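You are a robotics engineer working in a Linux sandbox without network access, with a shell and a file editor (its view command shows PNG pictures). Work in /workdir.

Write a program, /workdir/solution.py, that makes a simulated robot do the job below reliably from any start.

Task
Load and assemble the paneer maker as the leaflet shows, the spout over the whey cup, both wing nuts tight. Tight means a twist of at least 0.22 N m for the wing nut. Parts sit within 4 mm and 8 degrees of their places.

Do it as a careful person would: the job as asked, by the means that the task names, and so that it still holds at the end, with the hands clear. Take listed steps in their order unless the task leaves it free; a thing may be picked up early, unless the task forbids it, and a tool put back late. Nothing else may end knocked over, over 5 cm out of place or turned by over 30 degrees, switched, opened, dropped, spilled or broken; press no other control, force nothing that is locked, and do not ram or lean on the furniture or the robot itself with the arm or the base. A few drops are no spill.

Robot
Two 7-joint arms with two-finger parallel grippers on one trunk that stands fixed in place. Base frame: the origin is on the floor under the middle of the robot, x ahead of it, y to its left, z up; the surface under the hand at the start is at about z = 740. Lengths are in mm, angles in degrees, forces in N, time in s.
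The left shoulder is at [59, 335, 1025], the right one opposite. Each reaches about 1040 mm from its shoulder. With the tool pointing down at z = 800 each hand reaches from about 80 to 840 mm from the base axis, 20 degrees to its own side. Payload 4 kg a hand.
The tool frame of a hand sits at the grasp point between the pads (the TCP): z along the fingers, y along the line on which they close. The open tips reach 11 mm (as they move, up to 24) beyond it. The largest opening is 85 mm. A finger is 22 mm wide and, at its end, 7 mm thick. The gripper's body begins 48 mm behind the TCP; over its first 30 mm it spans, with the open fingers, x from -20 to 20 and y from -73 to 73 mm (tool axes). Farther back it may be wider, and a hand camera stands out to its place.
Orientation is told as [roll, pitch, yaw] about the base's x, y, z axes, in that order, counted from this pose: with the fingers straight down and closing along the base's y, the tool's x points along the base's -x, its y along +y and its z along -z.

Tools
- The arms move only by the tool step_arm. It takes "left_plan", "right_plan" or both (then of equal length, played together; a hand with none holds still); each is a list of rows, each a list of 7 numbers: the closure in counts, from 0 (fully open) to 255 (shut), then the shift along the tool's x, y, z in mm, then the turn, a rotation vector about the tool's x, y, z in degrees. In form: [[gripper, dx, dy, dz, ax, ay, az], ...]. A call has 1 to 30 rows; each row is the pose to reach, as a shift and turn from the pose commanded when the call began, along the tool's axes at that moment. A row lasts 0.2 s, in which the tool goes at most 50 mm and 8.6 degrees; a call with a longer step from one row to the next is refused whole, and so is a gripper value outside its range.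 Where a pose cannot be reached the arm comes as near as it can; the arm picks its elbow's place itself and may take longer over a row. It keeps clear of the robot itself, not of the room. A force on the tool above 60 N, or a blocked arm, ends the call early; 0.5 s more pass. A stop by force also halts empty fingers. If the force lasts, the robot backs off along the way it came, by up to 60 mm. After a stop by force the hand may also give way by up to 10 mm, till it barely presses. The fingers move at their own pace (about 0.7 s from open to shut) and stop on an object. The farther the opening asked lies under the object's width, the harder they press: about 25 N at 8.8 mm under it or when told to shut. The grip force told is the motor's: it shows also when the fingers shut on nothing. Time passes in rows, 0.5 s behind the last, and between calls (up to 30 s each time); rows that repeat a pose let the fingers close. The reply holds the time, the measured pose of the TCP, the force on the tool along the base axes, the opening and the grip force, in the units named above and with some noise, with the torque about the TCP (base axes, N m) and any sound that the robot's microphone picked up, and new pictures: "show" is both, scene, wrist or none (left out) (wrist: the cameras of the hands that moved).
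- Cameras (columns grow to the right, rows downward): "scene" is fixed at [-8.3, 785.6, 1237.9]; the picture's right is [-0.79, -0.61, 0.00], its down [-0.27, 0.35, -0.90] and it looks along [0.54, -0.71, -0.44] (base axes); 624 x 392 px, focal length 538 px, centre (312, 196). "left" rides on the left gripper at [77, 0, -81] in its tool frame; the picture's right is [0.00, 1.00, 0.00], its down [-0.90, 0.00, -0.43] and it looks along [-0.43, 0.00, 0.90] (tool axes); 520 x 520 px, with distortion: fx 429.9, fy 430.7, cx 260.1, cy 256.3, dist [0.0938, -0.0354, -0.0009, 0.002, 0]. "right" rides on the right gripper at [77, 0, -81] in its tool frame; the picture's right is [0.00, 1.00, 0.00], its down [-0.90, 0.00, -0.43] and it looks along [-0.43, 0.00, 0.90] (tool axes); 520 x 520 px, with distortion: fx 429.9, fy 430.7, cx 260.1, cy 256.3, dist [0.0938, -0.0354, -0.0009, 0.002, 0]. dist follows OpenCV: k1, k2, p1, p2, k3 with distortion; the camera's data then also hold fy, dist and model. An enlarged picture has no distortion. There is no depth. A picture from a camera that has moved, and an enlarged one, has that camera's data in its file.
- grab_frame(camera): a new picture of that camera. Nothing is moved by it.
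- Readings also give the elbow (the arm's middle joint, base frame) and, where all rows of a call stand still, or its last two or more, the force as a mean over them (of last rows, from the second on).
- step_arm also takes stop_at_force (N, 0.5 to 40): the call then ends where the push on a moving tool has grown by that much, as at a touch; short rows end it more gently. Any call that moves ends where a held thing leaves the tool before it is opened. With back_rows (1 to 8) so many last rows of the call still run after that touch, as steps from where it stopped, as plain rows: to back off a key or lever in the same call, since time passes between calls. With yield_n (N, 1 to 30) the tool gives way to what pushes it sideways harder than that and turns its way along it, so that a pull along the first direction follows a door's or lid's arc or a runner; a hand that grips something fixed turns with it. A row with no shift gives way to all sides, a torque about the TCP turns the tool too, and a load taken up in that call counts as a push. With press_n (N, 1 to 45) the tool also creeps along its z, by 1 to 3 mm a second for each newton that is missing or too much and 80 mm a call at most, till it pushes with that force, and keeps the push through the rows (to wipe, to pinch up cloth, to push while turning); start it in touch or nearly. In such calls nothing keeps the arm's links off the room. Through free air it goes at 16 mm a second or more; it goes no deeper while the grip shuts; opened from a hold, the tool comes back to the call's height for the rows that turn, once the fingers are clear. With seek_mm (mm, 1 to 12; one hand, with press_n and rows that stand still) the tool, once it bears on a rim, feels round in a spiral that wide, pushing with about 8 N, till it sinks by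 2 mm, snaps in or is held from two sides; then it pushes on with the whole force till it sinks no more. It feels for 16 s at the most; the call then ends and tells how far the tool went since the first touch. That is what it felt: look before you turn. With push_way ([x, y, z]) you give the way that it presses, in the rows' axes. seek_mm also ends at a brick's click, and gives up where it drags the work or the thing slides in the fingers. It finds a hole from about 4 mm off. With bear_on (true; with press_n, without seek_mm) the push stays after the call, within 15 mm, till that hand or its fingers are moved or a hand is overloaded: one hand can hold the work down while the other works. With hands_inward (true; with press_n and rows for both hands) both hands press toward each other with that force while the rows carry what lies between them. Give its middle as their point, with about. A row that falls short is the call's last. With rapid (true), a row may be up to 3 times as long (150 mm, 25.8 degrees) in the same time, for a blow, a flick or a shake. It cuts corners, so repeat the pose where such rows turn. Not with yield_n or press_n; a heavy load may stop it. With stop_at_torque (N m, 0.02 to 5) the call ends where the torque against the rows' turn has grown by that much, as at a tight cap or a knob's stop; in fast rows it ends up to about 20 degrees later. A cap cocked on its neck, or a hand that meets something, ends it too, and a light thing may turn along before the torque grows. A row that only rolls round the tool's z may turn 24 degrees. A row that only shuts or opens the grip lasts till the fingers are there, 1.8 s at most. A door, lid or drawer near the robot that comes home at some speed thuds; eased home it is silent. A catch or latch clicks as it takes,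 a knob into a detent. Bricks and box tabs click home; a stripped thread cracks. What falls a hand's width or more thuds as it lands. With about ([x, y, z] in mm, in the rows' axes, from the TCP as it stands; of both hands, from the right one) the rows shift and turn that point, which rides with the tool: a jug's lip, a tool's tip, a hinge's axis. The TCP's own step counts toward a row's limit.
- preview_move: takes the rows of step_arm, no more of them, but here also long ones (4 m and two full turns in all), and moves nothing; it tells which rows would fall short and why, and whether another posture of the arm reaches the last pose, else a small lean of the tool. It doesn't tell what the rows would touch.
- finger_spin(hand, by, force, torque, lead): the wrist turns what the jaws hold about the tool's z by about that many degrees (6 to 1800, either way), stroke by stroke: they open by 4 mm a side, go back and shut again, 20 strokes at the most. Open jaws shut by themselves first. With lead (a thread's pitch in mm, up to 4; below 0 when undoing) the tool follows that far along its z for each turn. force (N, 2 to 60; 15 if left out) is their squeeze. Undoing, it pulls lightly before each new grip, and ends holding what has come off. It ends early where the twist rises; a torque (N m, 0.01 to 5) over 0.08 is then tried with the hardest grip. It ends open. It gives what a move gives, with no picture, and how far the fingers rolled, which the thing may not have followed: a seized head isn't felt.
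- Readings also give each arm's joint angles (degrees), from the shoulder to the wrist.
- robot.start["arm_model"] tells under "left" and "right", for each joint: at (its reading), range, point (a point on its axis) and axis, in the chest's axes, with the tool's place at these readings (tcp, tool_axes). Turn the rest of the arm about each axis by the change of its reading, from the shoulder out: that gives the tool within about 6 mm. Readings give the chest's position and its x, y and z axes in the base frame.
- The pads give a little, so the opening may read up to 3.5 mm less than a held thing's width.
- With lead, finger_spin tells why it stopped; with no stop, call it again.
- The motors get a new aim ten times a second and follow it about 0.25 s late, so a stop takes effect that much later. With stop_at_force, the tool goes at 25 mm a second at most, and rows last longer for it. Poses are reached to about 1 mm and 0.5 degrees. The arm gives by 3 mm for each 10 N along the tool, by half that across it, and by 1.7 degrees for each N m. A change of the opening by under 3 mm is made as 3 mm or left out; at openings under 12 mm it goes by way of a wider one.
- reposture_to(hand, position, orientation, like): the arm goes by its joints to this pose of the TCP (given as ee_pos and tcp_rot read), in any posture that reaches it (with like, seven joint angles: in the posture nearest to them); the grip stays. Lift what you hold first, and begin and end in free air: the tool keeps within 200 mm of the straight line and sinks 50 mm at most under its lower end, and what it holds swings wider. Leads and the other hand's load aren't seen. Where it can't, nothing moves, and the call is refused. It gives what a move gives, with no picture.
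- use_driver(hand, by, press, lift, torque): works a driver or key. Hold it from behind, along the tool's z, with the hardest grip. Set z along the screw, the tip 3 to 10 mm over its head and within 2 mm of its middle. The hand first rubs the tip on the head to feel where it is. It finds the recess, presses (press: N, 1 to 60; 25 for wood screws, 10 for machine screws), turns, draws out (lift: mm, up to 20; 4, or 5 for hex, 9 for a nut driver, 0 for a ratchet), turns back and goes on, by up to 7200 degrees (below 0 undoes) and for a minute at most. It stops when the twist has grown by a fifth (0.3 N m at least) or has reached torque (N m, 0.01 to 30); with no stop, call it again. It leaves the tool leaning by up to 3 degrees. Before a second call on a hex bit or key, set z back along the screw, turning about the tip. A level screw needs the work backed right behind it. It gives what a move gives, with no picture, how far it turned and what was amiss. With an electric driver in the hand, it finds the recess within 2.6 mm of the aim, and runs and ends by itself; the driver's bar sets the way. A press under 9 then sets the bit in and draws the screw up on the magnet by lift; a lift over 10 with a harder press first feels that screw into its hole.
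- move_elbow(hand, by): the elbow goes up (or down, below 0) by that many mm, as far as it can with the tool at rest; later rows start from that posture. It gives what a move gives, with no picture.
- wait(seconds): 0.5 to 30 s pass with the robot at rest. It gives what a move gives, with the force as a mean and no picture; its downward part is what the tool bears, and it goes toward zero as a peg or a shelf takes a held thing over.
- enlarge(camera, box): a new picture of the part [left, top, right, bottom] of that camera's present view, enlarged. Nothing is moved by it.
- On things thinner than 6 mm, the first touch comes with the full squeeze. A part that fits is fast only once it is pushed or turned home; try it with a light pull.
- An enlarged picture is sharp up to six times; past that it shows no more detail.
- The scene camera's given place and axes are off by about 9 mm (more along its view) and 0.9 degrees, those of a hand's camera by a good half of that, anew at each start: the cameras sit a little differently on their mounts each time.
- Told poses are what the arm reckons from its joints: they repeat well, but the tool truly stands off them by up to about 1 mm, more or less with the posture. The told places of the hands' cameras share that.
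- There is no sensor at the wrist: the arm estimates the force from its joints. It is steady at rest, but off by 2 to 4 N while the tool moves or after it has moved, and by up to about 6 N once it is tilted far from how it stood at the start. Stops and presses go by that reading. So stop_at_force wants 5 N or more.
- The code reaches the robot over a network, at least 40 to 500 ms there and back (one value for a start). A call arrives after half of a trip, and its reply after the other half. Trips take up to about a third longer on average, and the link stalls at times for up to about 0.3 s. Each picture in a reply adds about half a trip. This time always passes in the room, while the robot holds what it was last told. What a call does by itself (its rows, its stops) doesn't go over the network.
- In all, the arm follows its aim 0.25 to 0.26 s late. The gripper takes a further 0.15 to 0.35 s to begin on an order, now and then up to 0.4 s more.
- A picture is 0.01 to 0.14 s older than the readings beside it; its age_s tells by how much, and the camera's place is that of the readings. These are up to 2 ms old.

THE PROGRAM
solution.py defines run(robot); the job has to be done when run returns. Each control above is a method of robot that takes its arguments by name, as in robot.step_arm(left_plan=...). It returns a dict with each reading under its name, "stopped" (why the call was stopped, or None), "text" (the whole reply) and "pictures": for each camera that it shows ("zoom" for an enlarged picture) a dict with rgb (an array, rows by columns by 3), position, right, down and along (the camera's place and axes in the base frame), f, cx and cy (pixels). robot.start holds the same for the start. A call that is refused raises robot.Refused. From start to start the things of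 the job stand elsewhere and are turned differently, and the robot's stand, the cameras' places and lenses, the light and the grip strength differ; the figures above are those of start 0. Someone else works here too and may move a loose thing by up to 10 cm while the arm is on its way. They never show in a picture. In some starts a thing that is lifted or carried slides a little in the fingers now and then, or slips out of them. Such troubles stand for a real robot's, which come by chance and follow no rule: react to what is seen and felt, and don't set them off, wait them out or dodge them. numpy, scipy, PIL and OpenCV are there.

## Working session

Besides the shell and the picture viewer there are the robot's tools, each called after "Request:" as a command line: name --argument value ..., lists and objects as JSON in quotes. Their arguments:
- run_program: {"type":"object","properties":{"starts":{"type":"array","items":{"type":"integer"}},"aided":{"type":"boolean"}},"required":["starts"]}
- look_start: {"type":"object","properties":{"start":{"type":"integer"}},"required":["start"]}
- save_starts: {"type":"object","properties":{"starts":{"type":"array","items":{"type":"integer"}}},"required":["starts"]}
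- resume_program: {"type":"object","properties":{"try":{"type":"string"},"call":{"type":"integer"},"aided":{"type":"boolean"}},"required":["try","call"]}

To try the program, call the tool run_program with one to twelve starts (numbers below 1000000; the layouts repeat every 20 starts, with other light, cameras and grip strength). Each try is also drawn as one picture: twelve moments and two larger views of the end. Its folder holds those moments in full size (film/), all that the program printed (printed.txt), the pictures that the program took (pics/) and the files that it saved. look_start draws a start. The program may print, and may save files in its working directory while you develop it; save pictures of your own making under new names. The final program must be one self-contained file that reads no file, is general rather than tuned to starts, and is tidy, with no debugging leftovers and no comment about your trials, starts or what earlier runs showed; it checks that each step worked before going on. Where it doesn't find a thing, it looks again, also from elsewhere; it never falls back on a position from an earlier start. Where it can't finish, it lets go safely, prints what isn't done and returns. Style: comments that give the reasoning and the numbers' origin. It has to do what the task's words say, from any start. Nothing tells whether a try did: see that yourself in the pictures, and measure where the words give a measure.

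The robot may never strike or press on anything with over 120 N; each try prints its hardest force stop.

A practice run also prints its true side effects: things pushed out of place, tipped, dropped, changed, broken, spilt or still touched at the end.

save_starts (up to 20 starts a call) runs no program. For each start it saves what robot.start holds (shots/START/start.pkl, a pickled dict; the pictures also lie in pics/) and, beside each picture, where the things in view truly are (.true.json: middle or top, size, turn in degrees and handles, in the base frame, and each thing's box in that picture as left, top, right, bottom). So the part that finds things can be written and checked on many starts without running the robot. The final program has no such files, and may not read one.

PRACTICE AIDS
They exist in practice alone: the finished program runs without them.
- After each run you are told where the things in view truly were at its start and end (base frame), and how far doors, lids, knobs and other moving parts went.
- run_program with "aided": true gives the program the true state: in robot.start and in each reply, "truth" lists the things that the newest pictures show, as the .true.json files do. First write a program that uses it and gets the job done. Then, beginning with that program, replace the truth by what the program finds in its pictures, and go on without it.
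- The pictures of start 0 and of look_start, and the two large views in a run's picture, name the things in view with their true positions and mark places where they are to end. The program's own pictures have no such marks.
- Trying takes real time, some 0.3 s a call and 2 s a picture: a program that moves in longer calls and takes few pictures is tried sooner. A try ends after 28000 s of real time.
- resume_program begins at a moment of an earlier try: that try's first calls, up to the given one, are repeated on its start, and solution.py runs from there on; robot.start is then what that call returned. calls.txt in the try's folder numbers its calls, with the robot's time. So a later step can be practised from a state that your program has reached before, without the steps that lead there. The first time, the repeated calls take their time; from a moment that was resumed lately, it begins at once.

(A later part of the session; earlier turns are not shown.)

```bash
cd /workdir && cat src/70_job.py
```

```text
# ---------------------------------------------------------------- the job

ATTEMPTS, SEARCHES = 20, 3      # for one part; a search goes over the whole table
EASY = 14      # plans that cost more than this hold the part badly, or pass close by other things
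SPOT = Shape(Tube(100, 0, 1))      # a patch of the table to look at


class Job:
    """The leaflet's steps, done by one arm at a time."""

    def __init__(self, robot):
        self.bench = Bench()
        self.workers = [Worker(robot, side, self.bench) for side in ("left", "right")]
        self.worker = self.workers[0]
        self.base_seen_by = None
        self.tight_nuts = 0
        self.drags = self.searches = 0      # that the present part has taken

    def engage(self, worker):
        if worker is not self.worker:
            self.worker.park()
            self.worker = worker
        return worker

    def nearest_worker(self, point):
        return min(self.workers, key=lambda worker: length((point - worker.shoulder)[:2]) - 80 * (worker is self.worker))

    # -------- finding things

    def set_up(self):
        for worker in self.workers:
            worker.move(shift(0, 0, 1120 - worker.pose[2, 3]) @ worker.pose, 40)
            worker.reposture(worker.parking)
        points, views = [], []
        for worker in self.workers:
            points.append(calibrate(worker))
            views += self.overview(worker, 0)
        self.bench.leaflet = leaflet_from(np.vstack(points))
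        self.bench.base = self.find_fixture(BASE, views)
        self.bench.boards = [self.find_fixture(kind, views) for kind in LAID_OUT]
        self.bench.place_wall()
        for board in self.bench.boards:
            self.survey(board.middle, LAID_OUT[board.shape], spilt=False)

    def overview(self, worker, aside):
        """Pictures of an arm's half of the table, from above all that stands there."""
        poses = [aimed_at(np.array([x + aside, worker.sign * (y - aside), TABLE]), (0, worker.sign * slant, -1), 450, 180)
                 for y, slant in ((120, 0), (380, 0.12)) for x in (640, 420)]
        views = [worker.look() for pose in poses if worker.reposture(pose)]
        worker.reposture(worker.parking)
        return views

    def find_fixture(self, kind, views):
        """The base or a board in the overview, or else in new ones from other places."""
        def plausible(places):
            """A board lies beside the base, some 300 mm off. A table's corner with the floor beyond looks much like one."""
            return kind is BASE or np.abs(np.linalg.norm((places - self.bench.base.middle)[..., :2], axis=-1) - 310) < 130

        def under_eye(places, view):
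            away = np.array([np.linalg.norm(places - other.eye, axis=1) for other in views])
            return (away[views.index(view)] < away.min(0) + 12) & plausible(places)

        for aside in (50, -50, 90, None):
            found = [thing for thing in sightings(kind, kind.rests, TABLE, views, self.bench.blockers(), under_eye)
                     if plausible(thing.middle)]
            trace("fixture", locals())
            if found and found[0].score > SEEN:
                return found[0]
            if aside:
                views = [view for worker in self.workers for view in self.overview(worker, aside)]
        raise Setback(f"the {kind.name} is nowhere to be seen")

    def survey(self, middle, kinds, spilt):
        """Look for parts round a point of the table; if they may have been spilt, in any pose."""
        bench, worker = self.bench, self.engage(self.nearest_worker(middle))
        views = []
        for _ in worker.tour(Thing(SPOT, shift(*middle[:2], TABLE + BOARD_THICKNESS)), 440):
            views += [worker.look()] + (worker.look_in_quarters() if min(kind.radius for kind in kinds) < 25 else [])
        for index, board in enumerate(bench.boards):
            if length((board.middle - middle)[:2]) < 100:
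                seen = checked(board, views, bench.blockers(), 6)
                bench.boards[index] = seen if seen.score > SEEN else board
        others = [bench.leaflet, bench.base, *bench.fitted.values()]
        found = []
        for kind, (height, bears) in itertools.product(kinds, bench.floors()[:None if spilt else 1]):
            found += sightings(kind, kind.rests + kind.spills * spilt, height, views, others,
                               lambda places, view: (np.abs(places - middle)[:, :2].max(1) < 210) & bears(places))
        bench.take_stock(found)
        trace("survey", locals())

    def find(self, kind):
        """A loose part of this kind, first one that lies in the way on the base. A missing one is looked for
        where it was last; if none at all is known, the search widens."""
        def known(least):
            return [part for part in bench.loose if part.shape is kind and part.score > least]

        bench = self.bench
        last = [(doubt.middle, bench.wanted(kind)) for doubt in bench.doubts if doubt.shape is kind][-1:]
        own, other = (board.middle for board in sorted(bench.boards, key=lambda board: kind not in LAID_OUT[board.shape]))
        wider = [own, bench.base.middle, other, own + 150 * unit(own - other), other + 150 * unit(other - own),
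                 own + 150 * EX, other + 150 * EX]
        for spot, enough in last + [(spot, 1) for spot in wider]:
            if len(known(SEEN)) < enough and all(length((spot - done)[:2]) > 70 for done in bench.searched):
                bench.searched.append(spot)
                self.survey(spot, [kind], spilt=True)
        if not known(GLIMPSED):
            bench.searched = []
            self.searches += 1
            raise Setback(f"no {kind.name} is to be seen")
        return max(known(GLIMPSED), key=lambda part: part.score + (part.gap([bench.base, *bench.fitted.values()]) < 2))

    def examine(self, part):
        """Look closely at a loose part from two sides, and put it on record as seen."""
        bench, worker = self.bench, self.worker
        views = [worker.look([part], 18) for _ in worker.tour(part)]
        seen = right_way_up(recognise(part, views, bench.blockers(part)))
        trace("examine", locals())
        bench.loose.remove(part)
        sure = SEEN * (1.5 if part.shape is NUT else 1)      # other steel things can pass for half a nut
        if seen.score < sure or seen.gap(bench.firm) < -9 or seen.gap(bench.things()) > 5:
            raise Lost(f"the {part.shape.name} is not where it seemed to be", part)
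        bench.loose.append(seen)
        return seen

    def measure_base(self, views=(), close=()):
        """Measure the base with the arm at work. It stands loose, so it may have shifted, a little or far."""
        bench, worker = self.bench, self.worker
        seen = checked(bench.base, views, bench.blockers(bench.base), 6)
        for distance in (300, 440):
            if seen.score > SEEN:
                break
            views = [worker.look() for _ in worker.tour(bench.base, distance)]
            seen = checked(bench.base, views, bench.blockers(bench.base), 10)
            if seen.score <= SEEN:
                anywhere = sightings(BASE, BASE.rests, TABLE, views, [bench.leaflet], lambda places, view: True)
                seen = best_of([seen, *anywhere])
        trace("base", locals())
        if seen.score <= SEEN:
            raise Setback("the base is nowhere to be seen")
        bench.move_base(seen)
        bench.move_base(checked(seen, views, bench.blockers(seen), 2.5))
        for place in (AT_RING, AT_PINS):
            mark = bench.marks.setdefault(place, Thing(place.kind, bench.goal(place)))
            others = bench.blockers(bench.base)
            for pair in filter(None, (close, views)):
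                if all(view.shows(mark.skin, others).mean() > 0.6 for view in pair):
                    seen = fit(mark, pair, others, 2, (1, 1, 1, 0.01, 0.01, 0.01))
                    bench.marks[place] = seen if seen.score > SEEN else mark
                    trace("mark", locals())
                    break
        self.base_seen_by = worker

    # -------- fitting a part

    def plans(self, part, place, workers):
        """What to do with a part, the best first, and None where a way fails: take it to its place, else to a
        spot where it can be taken better, else get hold of it anyhow, else slide it free, which may tip it."""
        def cheapest(planner, *details, some=workers):
            plans = filter(None, [planner(worker, *details) for worker in some])
            return min(plans, key=lambda plan: plan.cost + 1.5 * (plan.worker is not self.worker), default=None)

        def by_way_of(spots, grip):
            for spot in spots if hold(grip) else ():
                aside = cheapest(plan_transfer, part, grip, spot)
                laid = aside and Thing(kind, aside.release @ inverse(aside.style))
                onward = aside and cheapest(plan_transfer, laid, GRIPS[kind], place, some=self.workers)
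                if onward and onward.cost < EASY:
                    return aside
            return None

        bench, kind = self.bench, part.shape
        hold = functools.cache(lambda grip: cheapest(plan_transfer, part, grip, None))
        near = (bench.goal(place)[:3, 3] + part.middle + self.nearest_worker(part.middle).parking[:3, 3]) / 3
        yield cheapest(plan_transfer, part, GRIPS[kind], place)
        yield by_way_of(bench.free_spots(part, near)[:24:4], GRIPS[kind])
        if kind is NUT:
            yield by_way_of(bench.edge_spots(part, near)[:24], SIDE_GRIPS[NUT][0])
        yield from map(hold, (*SIDE_GRIPS.get(kind, ()), GRIPS[kind]))
        way = way_out(bench, part, place)
        if way is not None and self.drags < 4:
            yield cheapest(plan_drag, part, way)

    def fetch(self, place):
        """Take up a part for this place. Returns where it is to go next, if anywhere in particular."""
        part = self.find(place.kind)
        worker, workers = self.nearest_worker(part.middle), self.workers
        while True:
            # The arms' frames differ by a millimetre or two, so each goes by its own pictures.
            if self.engage(worker) is not self.base_seen_by:
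                self.measure_base()
            part = self.examine(part)
            if self.bench.sits(place, part):
                self.bench.loose.remove(part)
                return self.bench.count_as_fitted(place, part)
            plan = next(filter(None, self.plans(part, place, workers)), None)
            if not plan:
                part.score /= 2      # its twin gets its turn first, which may make room
                raise Setback(f"there is no way to take the {part.shape.name}")
            trace("plan", locals())
            if plan.worker is worker:
                break
            worker, workers = plan.worker, [plan.worker]
        if plan.grip:
            worker.pick(part, plan)
        else:
            self.drags += 1
            worker.drag(part, plan)
        self.bench.searched = []
        return plan.place

    def sight_goal(self, place, release):
        """With the held part over its place, measure both from where the hand stands, so that the errors of
        arm and camera cancel. Returns the goal, or None if the base is no longer there."""
        bench, worker = self.bench, self.worker
        guides, views = bench.guides(place), []
        for pose in worker.hover(place, release):
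            worker.travel(pose)
            views.append(worker.look(worker.load(worker.pose) + guides, 8))
        view = views[-1]
        worker.measure_hold(view)
        if not guides:
            return place.pose
        spread = (1, 1, 1 if place.on_post else 0.3, 0.01, 0.01, 0.01)
        seen = [fit(guide, views, bench.blockers(bench.base), 2.5, spread) for guide in guides]
        moved = np.average([new.middle - old.middle for new, old in zip(seen, guides)], 0,
                           [(new.score + 1e-3) ** 2 * view.scale_at(new.middle) ** 4 for new in seen])
        trace("goal", locals())
        return shift(moved) @ bench.goal(place) if best_of(seen).score > GLIMPSED and length(moved) < 3 else None

    def put(self, place):
        """Set the held part down at a place. Returns it as it was left."""
        worker = self.worker
        for again in range(3):
            release = plan_release(worker, worker.held, worker.grip, inverse(worker.held.pose), place)[1]
            if release is None:
                break
            goal = self.sight_goal(place, release)
            if goal is None and again:      # the guides are hidden, but the base has just been measured
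                goal = self.bench.goal(place)
            if goal is not None:
                release = worker.lined_up(place, goal)
                if (worker.leeway(release)[0] < -4
                        or crowding(worker, release, worker.held, worker.grip.width, 0.0) == np.inf):
                    continue
                part, = worker.load(release)
                try:
                    seated = worker.lower(release, place)
                except Lost:
                    seated = True      # from right over its place it has most likely fallen in; a look will tell
                if seated:
                    worker.let_go(place.entry + LOOK_HEIGHT + 10)
                    self.bench.loose.append(part)
                    return part
            self.measure_base()
        raise Setback(f"the {place.kind.name} does not go into its place")

    def put_aside(self):
        """Lay the held part on a free spot, from as low as can be: upright if the hand can, else so that it is
        easy to take again, else as it hangs."""
        bench, worker = self.bench, self.worker
        part, = worker.load(worker.pose)
        near = (worker.pose + worker.parking)[:3, 3] / 2
        manners = (90, ONE_WAY), (180, EITHER_WAY if part.shape is BAR else ALL_ROUND[::4])
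        for lying in [None] + [(shift(0, 0, fall) @ as_it_lies(part, tilt), spins)
                               for tilt, spins in manners for fall in (0, 4, 10, 20, 40)]:
            for spot in bench.free_spots(part, near, lying)[:60:2]:
                if plan_release(worker, worker.held, worker.grip, inverse(worker.held.pose), spot)[1] is not None:
                    return self.put(spot)
        raise Setback("there is no free spot on the boards")

    def inspect(self, place, part):
        """See that a part sits at its place, and count it as fitted if so."""
        bench, worker = self.bench, self.worker
        for _ in range(3):
            wide, close = zip(*[(worker.look(), worker.look([part, *bench.guides(place)], 10)) for _ in worker.tour(part)])
            self.measure_base(wide, close)
            seen = right_way_up(recognise(part, close, bench.blockers(part)))
            trace("inspect", locals())
            if bench.sits(place, seen):
                bench.loose.remove(part)
                bench.count_as_fitted(place, seen)
                return
        raise Setback(f"the {part.shape.name} does not sit right")

    def fit_part(self, place):
        self.drags = self.searches = 0
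        for _ in range(ATTEMPTS):
            try:
                if self.worker.held:
                    self.put_aside()
                target = self.fetch(place)
                part = target and self.put(target)
                if target is place:
                    self.inspect(place, part)
            except Setback as why:
                print(f"Trying again: {why}.")
                if isinstance(why, Lost):
                    self.bench.doubts.append(why.part)
            if place in self.bench.fitted:
                return
            if self.searches == SEARCHES:
                break
        raise Setback(f"the {place.kind.name} could not be fitted")

    def tighten(self, place):
        bench = self.bench
        for _ in range(3):
            try:
                worker = self.engage(min(self.workers, key=lambda one: length(bench.fitted[place].middle - one.shoulder)))
                self.measure_base()
                nut = bench.fitted[place]
                nut = recognise(nut, [worker.look([nut], 10) for _ in worker.tour(nut)], bench.blockers(nut))
                bench.fitted[place] = screw_down(worker, nut)
                self.tight_nuts += 1
                return
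            except Setback as why:
                print(f"Trying again: {why}.")
        raise Setback("a wing nut could not be tightened")

    def do(self):
        self.set_up()
        for place in PLACES:
            trace("step", locals())
            self.fit_part(place)
        trace("step", dict(self=self, place=None))
        for place in PLACES[-2:]:
            self.tighten(place)

    def undone(self):
        return ([f"fitting a {place.kind.name}" for place in PLACES if place not in self.bench.fitted]
                + ["tightening a wing nut"] * (NUT.count - self.tight_nuts))

    def clear_hands(self):
        """Lay down what is still held, and draw the hand back."""
        for lay_down in (self.put_aside, self.worker.put_down_here):
            if self.worker.held:
                with contextlib.suppress(Setback):
                    lay_down()
        try:
            self.worker.park()
        except Setback as why:
            print(f"The hand is not drawn back, as {why}.")


def run(robot):
    job = Job(robot)
    try:
        job.do()
        print("The paneer maker is loaded and assembled, and both wing nuts are tight.")
    except Setback as why:
        print(f"Stopped, as {why}. Not done: {', '.join(job.undone())}.")
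    job.clear_hands()
```

```bash
cd /workdir && cat src/40_bench.py src/15_search.py
```

```text
# ---------------------------------------------------------------- what goes where

class Place:
    """Where something is to sit: its pose on the base, or on the table if it is only put aside.
    entry: how far above that pose it comes free. guides: the places of the things that it is centred on.
    spins: the turns about z that do not matter."""

    def __init__(self, kind, at, height, entry=0, guides=(), spins=ALL_ROUND, frame=None):
        self.kind, self.pose, self.entry = kind, shift(*at, height), entry
        self.guides, self.spins, self.on_base = guides, spins, frame is None
        if not self.on_base:
            self.pose = frame @ self.pose

    @property
    def on_post(self):
        return any(guide.kind is POST_TIP for guide in self.guides)


# Features of the base that are sharper to see than its rounded wood.
AT_RING = Place(RING, RING_AT, SLAB_TOP)
AT_PINS = Place(PINS, PEDESTAL_AT, PEDESTAL_TOP)
AT_TIPS = [Place(POST_TIP, at, POST_TOP) for at in POSTS_AT]


def leaflet_steps():
    """The places in the leaflet's order. The heights add up from the parts' thicknesses."""
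    def on_posts(kind, height):
        return [Place(kind, at, height, POST_TOP - height, [tip]) for at, tip in zip(POSTS_AT, AT_TIPS)]

    cup = Place(CUP, RING_AT, SLAB_TOP + 2.5, 4, [AT_RING])
    dish = Place(DISH, PEDESTAL_AT, PEDESTAL_TOP, 8.5, [AT_PINS], ONE_WAY)      # unturned, the spout is over the cup
    first = Place(DISC, PEDESTAL_AT, 53.5, 12, [dish, AT_PINS])
    second = Place(DISC, PEDESTAL_AT, 77.5, 2, [first])
    hoop = Place(HOOP, PEDESTAL_AT, 53.5, 48, [first, second])      # it clears the discs by just 0.9 mm
    return [cup, dish, first, Place(CAKE, PEDESTAL_AT, 61.5, 4, [first]),
            second, Place(CAKE, PEDESTAL_AT, 85.5, 2, [first, second]),
            hoop, Place(FOLLOWER, PEDESTAL_AT, 101.5, 14, [hoop]),
            Place(BAR, PEDESTAL_AT, SHOULDER_TOP, POST_TOP - SHOULDER_TOP, AT_TIPS, EITHER_WAY),
            *on_posts(SEAT, 152), *on_posts(SPRING, 160), *on_posts(WASHER, 190),
            *on_posts(NUT, POST_TOP - 9)]      # a nut slides 9 mm onto its post before the thread begins


PLACES = leaflet_steps()


class Bench:
    """What stands on the table, as last seen."""

    def __init__(self):
        self.leaflet = self.base = None
        self.boards = []
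        # A wall stands at the table's right end. Till its place is known, the arm keeps near its shoulder's line.
        self.wall = Thing(WALL, shift(0, -SHOULDER[1] - 180, 0))
        self.marks = {}       # the base's features, by their places
        self.fitted = {}      # the part at each place that is done
        self.loose = []       # the other parts
        self.doubts = []      # sightings that a close look did not bear out
        self.searched = []    # spots that have been searched since a part was last taken

    @property
    def firm(self):
        return [thing for thing in (TABLE_TOP, *self.boards, self.leaflet, self.base, *self.fitted.values()) if thing]

    def things(self, but=None):
        return [thing for thing in (*self.firm, *self.loose) if thing is not but]

    def blockers(self, but=None):
        """The things that can hide others."""
        return [thing for thing in self.things(but) if thing not in (TABLE_TOP, *self.boards)]

    def place_wall(self):
        """The table ends 205 mm beyond the spring board; 20 mm of that are kept as a margin."""
        self.wall.pose = self.boards[1].pose @ shift(0, -SPRING_BOARD.half_size[1] - 185, -TABLE)

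    def from_edge(self, points):
        """How far points are from the table's front edge, which is 55 mm before the spring board."""
        return carry(inverse(self.boards[1].pose), points)[..., 0] + SPRING_BOARD.half_size[0] + 55

    def on_table(self, points):
        return self.from_edge(points) > 0

    def floors(self):
        """The heights at which a part can lie, each with a test for points 8 mm over it: the table with its
        boards, the base's slab and pedestal, and the top of what is stacked there."""
        def on_base(points):
            return np.min([thing.distance(points) for thing in (self.base, *stack)], 0) < 14

        stack = [part for place, part in self.fitted.items() if length(place.pose[:2, 3] - PEDESTAL_AT) < 1]
        heights = [TABLE + SLAB_TOP, TABLE + PEDESTAL_TOP + 2] + [part.skin[:, 2].max() for part in stack[-1:]]
        return [(TABLE + 6, self.on_table)] + [(height, on_base) for height in heights]

    def at(self, place):
        """The feature or part at a place: as measured, or else where it should be."""
        return (self.marks | self.fitted).get(place) or Thing(place.kind, self.goal(place))

    def guides(self, place):
        return [self.at(guide) for guide in place.guides]

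    def goal(self, place):
        if not place.on_base:
            return place.pose
        goal = self.base.pose @ place.pose
        # Errors would add up along the stack, so the pins have a say for each of its layers.
        guides = self.guides(place) + ([self.at(AT_PINS)] if place.kind in (DISC, CAKE) else [])
        if guides:
            goal[:2, 3] = np.mean([guide.pose[:2, 3] for guide in guides], 0)
        return goal

    def move_base(self, base):
        for thing in (*self.marks.values(), *self.fitted.values()):
            thing.pose = base.pose @ inverse(self.base.pose) @ thing.pose
        self.base = base

    def sits(self, place, part):
        """The task allows 4 mm and 8 degrees. Some of that is left for the error of measuring, and more
        for what the hoop has to go over."""
        off = inverse(self.goal(place)) @ part.pose
        turned = tilt_of(off) if place.spins is ALL_ROUND else np.linalg.norm(turn_vector(off @ place.spins), axis=1).min()
        aside = length(off[:2, 3]) * (1.5 if part.shape in (DISC, CAKE) else 1)
        return part.score > SEEN and max(aside, length(off[:3, 3])) < 3.2 and turned < 6.5

    def count_as_fitted(self, place, part):
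        """A fitted part lies flat on what is under it, so only its place in plan view is taken from pictures."""
        pose = shift(*part.pose[:2, 3], self.goal(place)[2, 3]) @ turn(heading(part.pose[:, 0]) * EZ)
        pose = shift((part.middle - carry(pose, part.shape.middle)) * [1, 1, 0]) @ pose
        self.fitted[place] = Thing(part.shape, pose, part.score)

    def wanted(self, kind):
        """How many parts of a kind are not yet fitted."""
        return kind.count - sum(part.shape is kind for part in self.fitted.values())

    def take_stock(self, found):
        """Keep the likeliest of the known and the newly found loose parts, one to a spot."""
        def girth(part):
            return part.shape.half_size[:2].min()

        def same_spot(one, other):
            if BAR in (one.shape, other.shape) or other in self.fitted.values():
                return one.gap([other]) < -3 or length(one.middle - other.middle) < 6
            return length((one.middle - other.middle)[:2]) < 0.7 * (girth(one) + girth(other))

        for part in found:
            part.score *= 0.6 ** sum(doubt.shape is part.shape and same_spot(doubt, part) for doubt in self.doubts)
        candidates, self.loose = sorted(found + self.loose, key=lambda part: -part.score), []
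        for part in candidates:
            if (part.score > GLIMPSED and sum(other.shape is part.shape for other in self.loose) < self.wanted(part.shape)
                    and not any(same_spot(part, other) for other in (*self.loose, *self.fitted.values()))
                    and abs(part.gap(self.firm)) < 9):      # it has to lie on something
                self.loose.append(part)

    def roomy_first(self, part, poses, spins, near):
        """Places at those poses that leave room round a part: the roomy ones first, and of those the nearest,
        unless a part could easily fall off the table there."""
        spots = [Place(part.shape, (0, 0), 0, 2, spins=spins, frame=pose) for pose in poses]
        room = {spot: Thing(part.shape, spot.pose).gap(self.blockers(part)) for spot in spots}
        return sorted((spot for spot in spots if room[spot] > 8),
                      key=lambda spot: (length(spot.pose[:3, 3] - near) + 300 * ramp(room[spot], FAR, 8)
                                        + 150 * ramp(self.from_edge(spot.pose[:3, 3]), 190, 60)))

    def free_spots(self, part, near, lying=None):
        """Places on the boards for a part: upright, or else lying at a given pose over the board, with its spins."""
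        kind = part.shape
        x, y = CURD_BOARD.half_size[:2] - 5 - (kind.half_size[1::-1] if kind is BAR else kind.radius)
        rest, spins = lying or (turn(90 * EZ), kind.twins if kind is BAR else ALL_ROUND)
        poses = [board.pose @ shift(*at, BOARD_THICKNESS) @ rest
                 for board in self.boards for at in itertools.product(spaced(-x, x, 30), spaced(-y, y, 30))]
        return self.roomy_first(part, poses, spins, near)

    def edge_spots(self, nut, near):
        """Places where a lying nut has a wing's end out over a board's edge. With the hub 14 mm from the edge,
        it rolls by 22 degrees till that wing rests on it."""
        x, y = CURD_BOARD.half_size[:2]
        poses = [board.pose @ turn(side * EZ) @ shift(along, edge - 14, BOARD_THICKNESS + HUB_RADIUS)
                 @ turn(68 * EX) @ end @ turn(90 * EY) @ shift(-NUT.middle)
                 for board in self.boards for side, edge in ((0, y), (90, x), (180, y), (270, x))
                 for along in range(-90, 91, 45) for end in EITHER_WAY]
        return self.roomy_first(nut, poses, EITHER_WAY, near)


# ---------------------------------------------------------------- finding things in a picture

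# True things score 0.3 to 0.8, and grain or shadows that chance to fit stay under 0.2.
GLIMPSED, SEEN = 0.13, 0.22
# Poses that a fit can take for the true one: the bar's long edges fit anywhere along it, some outlines fit
# either way up, and one rim of a thin part fits the other.
LOOK_ALIKES = {BAR: [shift(x, 0, 0) for x in range(-24, 25, 4)],
               **{kind: [turned_about(kind.middle, 180 * EX)] for kind in (CUP, FOLLOWER)},
               **{kind: [shift(2 * kind.middle), shift(-2 * kind.middle)] for kind in (DISC, SEAT, WASHER)}}


def direction_maps(view, shape, cell):
    """For eight directions, how strong an edge there is in or beside each cell of the picture."""
    xx, xy, yy = np.moveaxis(view.edge_field(shape.outline_only), -1, 0)
    strength = (xx + yy) / (xx + yy + 9.0 ** 2)
    angle = np.arctan2(2 * xy, xx - yy)
    window = np.ones((cell + cell // 2 | 1,) * 2, np.uint8)
    maps = np.array([cv2.dilate(strength * ramp(np.cos(angle - k * np.pi / 4), 0.5, 0.9), window)
                     [cell // 2::cell, cell // 2::cell] for k in range(8)])
    return maps - 0.8 * maps.mean(0)       # clutter has edges in all directions, and proves nothing


def search(shape, rests, floor, view, count, allowed):
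    """The likeliest poses of a thing that lies at the floor's height, by sliding the edges of each of its
    resting poses over the picture. allowed tells for places in a view whether the thing can be there."""
    scale = view.scale_at(view.at_height((FRAME / 2, FRAME / 2), floor))
    cell = max(1, round(shape.step * scale))
    maps = direction_maps(view, shape, cell)
    size, rim = maps.shape[1], int(2 * shape.radius * scale / cell) + 2
    maps = np.pad(maps, ((0, 0), (rim, rim), (rim, rim)))
    pixels = np.dstack(np.meshgrid(*[np.arange(size) * cell + cell // 2] * 2))
    suits = cv2.resize(COLOURS[shape.colour](*np.moveaxis(view.tints, -1, 0)), (size, size), interpolation=cv2.INTER_AREA)
    suits = ramp(cv2.GaussianBlur(suits, (0, 0), 0.45 * shape.radius * scale / cell), 0.02, 0.15)
    places = view.at_height(np.dstack(np.meshgrid(*[np.arange(4, FRAME, 8)] * 2)).reshape(-1, 2), floor + 8)
    suits *= cv2.resize(allowed(places, view).reshape(FRAME // 8, -1).astype(np.float32), (size, size))
    heights = [floor - carry(rest, shape.skin - shape.middle)[:, 2].min() for rest in rests]

    def resting(index, pixel):
        return shift(view.at_height(pixel, heights[index])) @ rests[index] @ shift(-shape.middle)

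    # A thing looks different across a wide picture, so each tile of some 17 degrees gets its own edges.
    best, which = np.zeros((size, size), np.float32), np.zeros((size, size), int)
    cuts = np.linspace(0, size, int(np.ceil(FRAME / view.focal / 0.3)) + 1).astype(int)
    for (top, bottom), (left, right) in itertools.product(itertools.pairwise(cuts), repeat=2):
        tile = np.s_[top:bottom, left:right]
        if suits[tile].max() < 0.5:
            continue
        centre = np.average(pixels[tile].reshape(-1, 2), 0, suits[tile].ravel())
        for index in range(len(rests)):
            pose = resting(index, centre)
            points, ways = shape.edges(carry(inverse(pose), view.eye))
            start = view.project(carry(pose, points))
            along = unit(view.project(carry(pose, points + 0.1 * ways)) - start)
            some = distinct(start, along, 1.5 * cell)
            doubled = 2 * np.arctan2(along[:, 1], along[:, 0])
            directions = np.round(doubled * 4 / np.pi + 4).astype(int) % 8
            offsets = np.round((start - centre) / cell).clip(-rim, rim).astype(int) + rim
            # The edges along the thing and those across it must both be there.
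            lengthwise = np.cos(doubled - np.angle(np.exp(1j * doubled[some]).sum())) > 0
            score = 1.0
            for group in (some[lengthwise[some]], some[~lengthwise[some]]):
                group = group[::len(group) // 32 + 1]
                total = sum(maps[k, top + y:bottom + y, left + x:right + x]
                            for k, (x, y) in zip(directions[group].tolist(), offsets[group].tolist()))
                score = score * np.sqrt(np.maximum(total, 0) / max(len(group), 1))
            which[tile][score > best[tile]] = index
            best[tile] = np.maximum(best[tile], score)
    best *= suits
    found = []
    while len(found) < count and best.max() > 0.12:
        row, column = np.unravel_index(best.argmax(), best.shape)
        found.append(Thing(shape, resting(which[row, column], pixels[row, column]), float(best.max())))
        cv2.circle(best, (int(column), int(row)), int(0.6 * shape.radius * scale / cell), 0, -1)
    return found


def colour_match(thing, view, others=()):
    """The share of the pixels under a thing that have its colour."""
    middle, radius = thing.middle, thing.shape.radius
    grid = np.dstack(np.meshgrid(*[np.linspace(-1, 1, 30)] * 2)).reshape(-1, 2)
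    pixels = view.project(middle) + grid * radius * view.scale_at(middle)
    rays, distance = view.rays(pixels), length(middle - view.eye)
    back = inverse(thing.pose)
    hit = thing.shape.blocks(carry(back, view.eye + rays * (distance + 2 * radius)), carry(back, view.eye))
    hit &= view.shows(view.eye + rays * (distance - radius / 2), others)
    return float(COLOURS[thing.shape.colour](*sample(view.tints, pixels[None])[0][hit].T).mean()) if hit.any() else 0.0


def best_of(things):
    return max(things, key=lambda thing: thing.score)


def checked(thing, views, others, reach):
    """A thing fitted to those pictures that show it, and scored by its colour as well as its edges."""
    views = [view for view in views if view.shows(thing.skin[::3]).mean() > (0.6 if thing.shape in PARTS else 0.15)]
    if not views:
        return Thing(thing.shape, thing.pose)
    if thing.shape in PARTS:
        thing = fit(thing, views, others, reach, (10, 10, 8, 20, 20, 20))
    else:      # base and boards stand level on the table
        thing = fit(Thing(thing.shape, shift(*thing.pose[:2, 3], TABLE) @ turn(heading(thing.pose[:, 0]) * EZ)),
                    views, others, reach, (15, 15, 0.05, 0.01, 0.01, 5))
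    thing.score *= max(ramp(colour_match(thing, view, view.in_line(thing, others)), 0.1, 0.7) for view in views)
    if thing.shape is CUP and tilt_of(thing.pose) > 150:      # upside down it would show only its strongest edges
        thing.score *= 0.85
    return thing


def sightings(kind, rests, floor, views, others, allowed):
    """Things of a kind in the pictures, best first. Each is checked in all pictures of the same camera."""
    def in_sight(places, view):
        return allowed(places, view) & view.shows(places, others)

    found = [(thing, view.camera) for view in views for thing in search(kind, rests, floor, view, kind.count + 1, in_sight)]
    found = [checked(thing, [view for view in views if view.camera is camera], others, 3 + 2 * kind.step)
             for thing, camera in sorted(found, key=lambda pair: -pair[0].score)[:4 * kind.count + 3]]
    return sorted(found, key=lambda thing: -thing.score)


def spout_checked(dish, views, others):
    """The dish, turned till its spout fits: the rims fit at any heading, and outweigh it."""
    poses = dish.pose @ np.array(headed(range(0, 360, 4)))
    spout = best_of(fit(Thing(SPOUT, pose), views, others, 3, (3, 0.5, 0.5, 0.5, 0.5, 3), pose[:3, :3]) for pose in poses)
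    turned = heading(carry(inverse(dish.pose), spout.middle)) - heading(SPOUT.middle)
    return Thing(DISH, dish.pose @ turn(turned * EZ), dish.score * ramp(spout.score, 0.1, 0.2))


def recognise(guess, views, others):
    """The exact pose of a part in close pictures from two sides; afresh if the guess does not fit well."""
    kind = guess.shape
    found = [checked(guess, views, others, 4)]
    if found[0].score < 0.45 or kind is NUT:      # a nut has many poses that fit by half
        found += [checked(start, views, others, 4) for view in views
                  for start in search(kind, kind.rests + kind.spills, max(TABLE, guess.skin[:, 2].min()), view, 2,
                                      lambda places, view: view.shows(places))]
    found += [checked(Thing(kind, best_of(found).pose @ other), views, others, 2.5) for other in LOOK_ALIKES.get(kind, ())]
    seen = checked(checked(best_of(found), views, others, 2.5), views, others, 1.2)
    lean = swing(seen.pose[:3, 2], EZ * np.sign(seen.pose[2, 2]))
    if length(lean) < 13:      # a small part's tilt is uncertain by some degrees, and most things lie flat
        flat = fit(Thing(kind, turned_about(seen.middle, lean) @ seen.pose), views, others, 2, (10, 10, 8, 0.01, 0.01, 20))
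        if flat.score > 0.9 * fit(seen, views, others, 0, (1,) * 6).score:
            seen.pose = flat.pose
    return spout_checked(seen, views, others) if kind is DISH else seen
```

```bash
cd /workdir && cat src/60_worker.py
```

```text
# ---------------------------------------------------------------- an arm at work

TOUCH = 7.0               # N; the force reading wanders by up to 4 N while the arm moves
TRAVEL_HEIGHT = 890.0     # the TCP crosses the table no lower, so that a held hoop clears a standing one


@functools.cache
def sight_lines(distance):
    """Directions to look in, and for each the tool poses that look at the origin that way."""
    directions = [-pose[:3, 2] for pose in leaning((0, 1), (20, 8), (36, 12), (52, 12))]
    return np.array(directions), np.array([[aimed_at(np.zeros(3), direction, distance, roll)
                                            for roll in range(0, 360, 30)] for direction in directions])


def level_axes(tool):
    """The level directions along the pads, toward the camera, and across them."""
    return level(heading(tool[:3, 1]) + np.array([90, 0]))


def descent(seat, height, place):
    """The poses from a height down to a seat. Under its thread a post leaves a bore only 0.6 mm of play,
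    which is about as much as the arm strays, so there the way winds slowly round."""
    poses = [shift(0, 0, height) @ seat] * 2
    while height > 0:
        narrow = place.on_post and abs(place.entry - THREAD - height) < 4
        height = max(0, height - (0.35 if narrow else 1.8))
        poses.append(shift(height * EZ + 0.6 * narrow * level(60.0 * len(poses))) @ seat)
    return poses


class Worker(Arm):
    """An arm that minds what stands on the table, and moves parts."""

    def __init__(self, robot, side, bench):
        super().__init__(robot, side, bench.wall)
        self.bench = bench
        self.held = None      # the part in the jaws, with its pose in the tool frame
        self.grip = None      # how it is held
        self.missed = []      # the grasps that have failed since the last good one
        self.chance = np.random.default_rng(0)

    # -------- getting about

    @property
    def parking(self):
        """High before the shoulder or farther out, so that the other arm has the base to itself."""
        out = max([SHOULDER[1], *(self.sign * board.middle[1] + 100 for board in self.bench.boards)])
        return shift(310, self.sign * out, 1100) @ turn(180 * EZ) @ FINGERS_DOWN

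    def load(self, pose):
        """What the hand holds at this pose, as a list."""
        return [Thing(self.held.shape, pose @ self.held.pose, self.held.score)] if self.held else []

    def look(self, things=(), margin=0.0):
        view = super().look(things, margin)
        view.screens += self.load(view.tool)
        return view

    def room(self, pose):
        opening, things = round(self.opening), self.bench.things()
        return min(thing.gap(things) for thing in (Thing(fingers(opening), pose), Thing(hand_body(opening), pose),
                                                   self.forearm(pose), *self.load(pose)))

    def easy_pose(self, near, height):
        """An upright pose in the middle of the joints' ranges, toward a point but never outward."""
        out = self.sign * min(self.sign * heading(near - self.shoulder), 0)
        return shift(*(self.shoulder + 420 * level(out))[:2], height) @ turn((out + 180) * EZ) @ FINGERS_DOWN

    def raised(self, pose, height, slant=0.0):
        """The pose lifted to a height, at a slant away from the base, then drawn to the middle of the joints'
        ranges as far as it needs."""
        away = level(heading(carry(pose, -100 * EZ) - self.bench.base.middle))
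        pose = shift(max(0, height - pose[2, 3]) * (EZ + slant * away)) @ pose
        poses = [pose] + between(pose, self.easy_pose(carry(pose, -WRIST_TO_TCP * EZ), pose[2, 3]), 10, 4)
        return poses[np.argmax(self.leeway(poses) > -1)]

    def route(self, end):
        """Poses that lead up, across and down to the end, at the least height that is clear; else None."""
        start, step = self.aim, 30 if self.held else 40
        tight = min(self.room(start), self.room(end), 5) - 1.5      # going up or down, no worse than at the ends
        lowest = min(start[2, 3], end[2, 3])
        if length((end - start)[:2, 3]) > 60:
            lowest = max(lowest, TRAVEL_HEIGHT)
        heights = np.arange(lowest, max(lowest, 1140) + 1, 35)
        detours = [], [self.easy_pose(end[:3, 3], 1100)]
        for margin, slant, detour, height in itertools.product((12, 4), (0, 0.35), detours, heights):
            corners = [start, self.raised(start, height, slant), *detour, self.raised(end, height, slant), end]
            legs = [self.way(a, b, step) for a, b in itertools.pairwise(corners)]
            if None in legs:
                continue
            across = [corners[1]] + sum(legs[1:-1], [])
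            if (all(self.room(pose) > margin for pose in across[::-4] + across)
                    and all(self.room(pose) > tight for pose in legs[0] + legs[-1])):
                # The arm follows a row late, so each corner is given twice to keep it from being cut.
                return [pose for leg, a in zip(legs, corners) if not np.allclose(a, leg[-1]) for pose in leg + leg[-1:]]
        return None

    def untangle(self):
        """The arm picks its own posture and can work itself into a corner; high up, it takes the planned one."""
        self.move(self.raised(self.aim, CLEAR_HEIGHT + 50), 30)
        if self.room(self.pose) >= FAR:
            self.reposture(self.easy_pose(self.pose[:3, 3], CLEAR_HEIGHT + 50))

    def travel(self, end):
        for again in (False, True):
            if again or abs(self.joints[2]) > 75:
                self.untangle()
            poses = self.route(end)
            arrived = poses is not None and self.play(poses)
            self.check_hold()
            if arrived:
                return
            trace("stuck", dict(note=(poses is None, self.stopped, self.joints)))
        raise Setback("the arm cannot get there")

    def park(self):
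        if length((self.pose - self.parking)[:3, 3]) > 20:
            self.travel(self.parking)

    def tour(self, thing, distance=230):
        """Stop at two places from which the camera sees a thing, at least 33 degrees apart."""
        directions, poses = (np.concatenate(pair) for pair in zip(sight_lines(distance), sight_lines(distance + 90)))
        poses = shift(thing.middle) @ poses
        hidden = np.zeros(len(directions))
        points = thing.skin[::len(thing.shape.skin) // 60 + 1]
        for index, direction in enumerate(directions):
            hidden[index] = np.any([other.blocks(points, thing.middle - distance * direction)
                                    for other in self.bench.blockers(thing)], 0).mean()
        # A little chance makes a second look differ from the first.
        costs = 4 * hidden + 0.8 * (np.arange(len(hidden)) >= len(hidden) / 2) + 0.4 * self.chance.random(len(hidden))
        costs = (costs + 1 + directions[:, 2])[:, None] + self.strain(poses.reshape(-1, 4, 4)).reshape(len(poses), -1) / 2
        for _ in range(2):
            turning = np.linalg.norm(poses[..., :3, :3] - self.pose[:3, :3], axis=(2, 3)) / 2
            for index in zip(*np.unravel_index(np.argsort(costs + turning, None), costs.shape)):
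                if costs[index] == np.inf:
                    raise Setback("there is no place to look from")
                if self.room(poses[index]) > 18:
                    break
            self.travel(poses[index])
            if not self.held:
                self.set_opening(FULL_OPENING)      # out of the picture
            yield
            costs[directions @ directions[index[0]] > np.cos(np.radians(33))] = np.inf

    # -------- taking and putting

    @property
    def empty(self):
        """Free jaws read 0.3 N at most; those shut on nothing read a force, but no opening."""
        return self.squeeze < 0.45 or self.opening < 1.5

    def calm_squeeze(self):
        """The squeeze on curd, which takes a moment to yield; meanwhile the jaws may hunt to and fro."""
        for _ in range(8):
            before = self.opening
            self.read(self.robot.wait(seconds=0.5))
            if abs(self.opening - before) < 0.8 and self.squeeze < 5:
                break
        return self.squeeze

    def reluctance(self, grasp):
        """A cost for a grasp that is much like one that has failed."""
        return 4 * sum(length((grasp - old)[:3, 3]) < 12 and length(turn_vector(inverse(grasp) @ old)) < 15
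                       for old in self.missed)

    def check_hold(self):
        """A part that has left the jaws is noted as lying somewhere under them."""
        if self.held and self.empty:      # the squeeze also drops for a moment when a part only slides
            self.read(self.robot.wait(seconds=0.5) | {"stopped": self.stopped})
        if self.held and self.empty:
            part, = self.load(self.pose)
            self.held = None
            raise Lost(f"the {part.shape.name} is not in the fingers", part)

    def feel_to(self, poses):
        """Go slowly through the poses till something is in the way. Returns how much of the way is left."""
        self.play(poses, stop_at_force=TOUCH)
        self.check_hold()
        return length((poses[-1] - self.pose)[:3, 3]) if self.stopped else 0.0

    def pick(self, part, plan):
        bench, grip = self.bench, plan.grip
        self.missed.append(plan.grasp)
        self.set_opening(max(grip.width + 2 * plan.sweep, 13))     # under 12 mm the jaws go by way of a wider opening
        self.travel(plan.grasp @ shift(0, 0, -BACK_OFF))
        view = self.look([part], 10)
        seen = fit(part, [view], bench.blockers(part), 2.5, (2, 2, 0.1, 1, 1, 2))
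        trace("pregrasp", locals())
        if seen.score < 0.35 * part.score:
            raise Setback(f"the {part.shape.name} is no longer where it was")
        grasp = shift((seen.middle - part.middle) / 2) @ plan.grasp      # both looks count alike
        close = grasp @ shift(0, 0, -6)
        left = self.feel_to(between(self.aim, close, 4) + between(close, grasp, 1.5))
        if left > 2.5:
            self.move(grasp @ shift(0, 0, -BACK_OFF), 10)
            raise Setback(f"the fingers met something {left:.0f} mm short of the {part.shape.name}")
        if left:
            self.move(shift(0, 0, 0.8) @ self.aim, 2)
        self.set_opening(grip.ask)
        if grip.soft and self.calm_squeeze() < 1.1:      # cakes differ; 3 mm is the jaws' least step
            self.set_opening(grip.ask - 3.1)
            self.calm_squeeze()
        trace("grip", locals())
        if self.empty or not (grip.soft or -6 < self.opening - grip.width < 3):
            width = self.opening
            self.set_opening(max(width, grip.width) + 10)
            self.move(grasp @ shift(0, 0, -BACK_OFF), 10)
            raise Setback(f"the jaws closed to {width:.0f} mm, which is not the {part.shape.name}")
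        bench.loose.remove(part)
        self.grip, self.missed = grip, []
        self.held = Thing(part.shape, inverse(self.pose) @ grasp @ inverse(plan.style), part.score)
        self.held.pose[1, 3] = inverse(plan.style)[1, 3]       # the jaws have centred it
        self.move(shift(0, 0, BACK_OFF) @ self.aim, 8)
        self.check_hold()

    def drag(self, part, plan):
        """Slide a part along, with the shut fingertips pressed on its top."""
        way = (plan.release - plan.grasp)[:3, 3]
        self.missed.append(plan.grasp)
        self.set_opening(0)
        self.travel(shift(0, 0, 15) @ plan.grasp)
        self.feel_to(between(self.aim, plan.grasp, 2))
        end = shift(way + unit(way)) @ self.aim      # arm and fingers give by a millimetre
        self.play([self.aim] * 4 + between(self.aim, end, 1.5), press_n=TOUCH, push_way=(-self.aim[2, :3]).tolist())
        self.move(shift(0, 0, 25) @ self.aim, 6)
        self.aim = self.pose      # the press has changed the commanded height
        part.pose = shift(way) @ part.pose

    def measure_hold(self, view):
        """See how the part sits in the jaws. It can slide along the pads and swing between them."""
        held, grip = self.held, self.grip
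        squashed = np.diag([1, self.opening / grip.width if grip.soft else 1, 1, 1]) @ held.pose
        pinch = (tip_reach(self.opening) - 3) * EZ
        view = copy.copy(view)
        view.screens = view.screens[:1]      # the fingers alone

        def fitted(sunk, swung, reach, spread):
            pose = shift(0, 0, -sunk) @ view.tool @ turned_about(pinch, swung * EY) @ squashed
            return fit(Thing(held.shape, pose), [view], [], reach, spread, view.tool[:3, :3])

        # One picture tells little about the distance, so the depth in the jaws is kept unless the part has moved.
        seen = fitted(0, 0, 2, (0.6, 0.25, 0.08, 0.4, 1, 0.6))
        if seen.score < 0.7 * held.score or length(seen.middle - carry(view.tool @ squashed, held.shape.middle)) > 1:
            other = best_of(fitted(sunk, swung, 3.5, (3, 1, 3, 2, 8, 3)) for sunk in (0, 3, 6, 10) for swung in (0, 15, -15))
            if other.score > 1.15 * seen.score + 0.03:
                seen = other
        trace("hold", locals())
        if seen.score > GLIMPSED:
            held.pose = inverse(view.tool) @ seen.pose @ inverse(squashed) @ held.pose

    def hover(self, place, release):
        """The poses over a place to look from; aside of it if the held part would hide the guides.
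        A post is first looked at from as nearly above as can be, where its height does not matter."""
        above = shift(0, 0, place.entry + LOOK_HEIGHT) @ release
        tops = [guide.skin[guide.shape.skin[:, 2] > guide.shape.skin[:, 2].max() - 1] for guide in self.bench.guides(place)]
        poses = [shift(aside @ level_axes(release)) @ above
                 for aside in sorted(itertools.product(range(-80, 81, 10), repeat=2), key=length) if tops]

        def serves(pose):
            eye, screens = (pose @ MOUNT)[:3, 3], [*self.load(pose), Thing(fingers(round(self.opening)), pose)]
            hidden = min(np.any([~in_frame(pose, top), *(screen.blocks(top, eye) for screen in screens)], 0).mean()
                         for top in tops)
            return hidden < (0.1 if place.on_post else 0.6) and self.leeway(pose)[0] > -3 and self.room(pose) > 5

        def slant(pose):
            return min(angle_between((pose @ MOUNT)[:3, 3] - top.mean(0), EZ) for top in tops)

        choices = [sorted(poses, key=slant), poses] if place.on_post else [poses]
        return [next(filter(serves, some), above) for some in choices]

    def lined_up(self, place, goal):
        """The tool pose, nearest to the present one, that has the held part at the goal."""
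        now = self.pose @ self.held.pose
        if place.spins is ALL_ROUND:
            wanted = turn(swing(now[:3, 2], goal[:3, 2])) @ now
            wanted[:3, 3] = goal[:3, 3]
        else:
            wanted = max(goal @ place.spins, key=lambda pose: (pose * now)[:3, :3].sum())
        return wanted @ inverse(self.held.pose)

    def lower(self, release, place):
        """Lower the held part to its seat. Returns False, back at the height to look from, if it will not go."""
        entry = place.entry
        above = shift(0, 0, entry + 4) @ release
        arrived = self.play(between(self.aim, shift(0, 0, 8) @ above, 10, 3) + [above] * 2)
        self.check_hold()
        if not arrived:
            return False
        # A part that catches is tried a little aside, first along the pads, where its hold is least sure.
        for nudge in [(0, 0), (-1, 0), (1, 0), (0, 1), (0, -1), (-1, -1), (-1, 1), (1, 1), (1, -1), (2, 0), (-2, 0)]:
            seat = shift(0.8 * np.array(nudge) @ level_axes(release) + 0.3 * EZ) @ release
            left = self.feel_to(descent(seat, self.aim[2, 3] + 2.5 * any(nudge) - seat[2, 3], place))
            trace("lower", locals())
            if left <= 2.5 or self.grip.soft:      # curd is never pushed twice
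                return True
        self.move(shift(0, 0, entry + LOOK_HEIGHT) @ release, 6)
        self.check_hold()
        return False

    def let_go(self, rise):
        """Open the jaws and draw the hand up."""
        self.held = None
        self.set_opening(max(self.grip.width, self.opening, 10) + 2 * RELEASE)
        self.move(shift(0, 0, rise) @ self.aim, 8)

    def put_down_here(self):
        """Lower the held part till it bears on something, and let go."""
        self.feel_to(between(self.aim, shift(0, 0, TABLE - self.aim[2, 3]) @ self.aim, 4))
        self.let_go(BACK_OFF)
```

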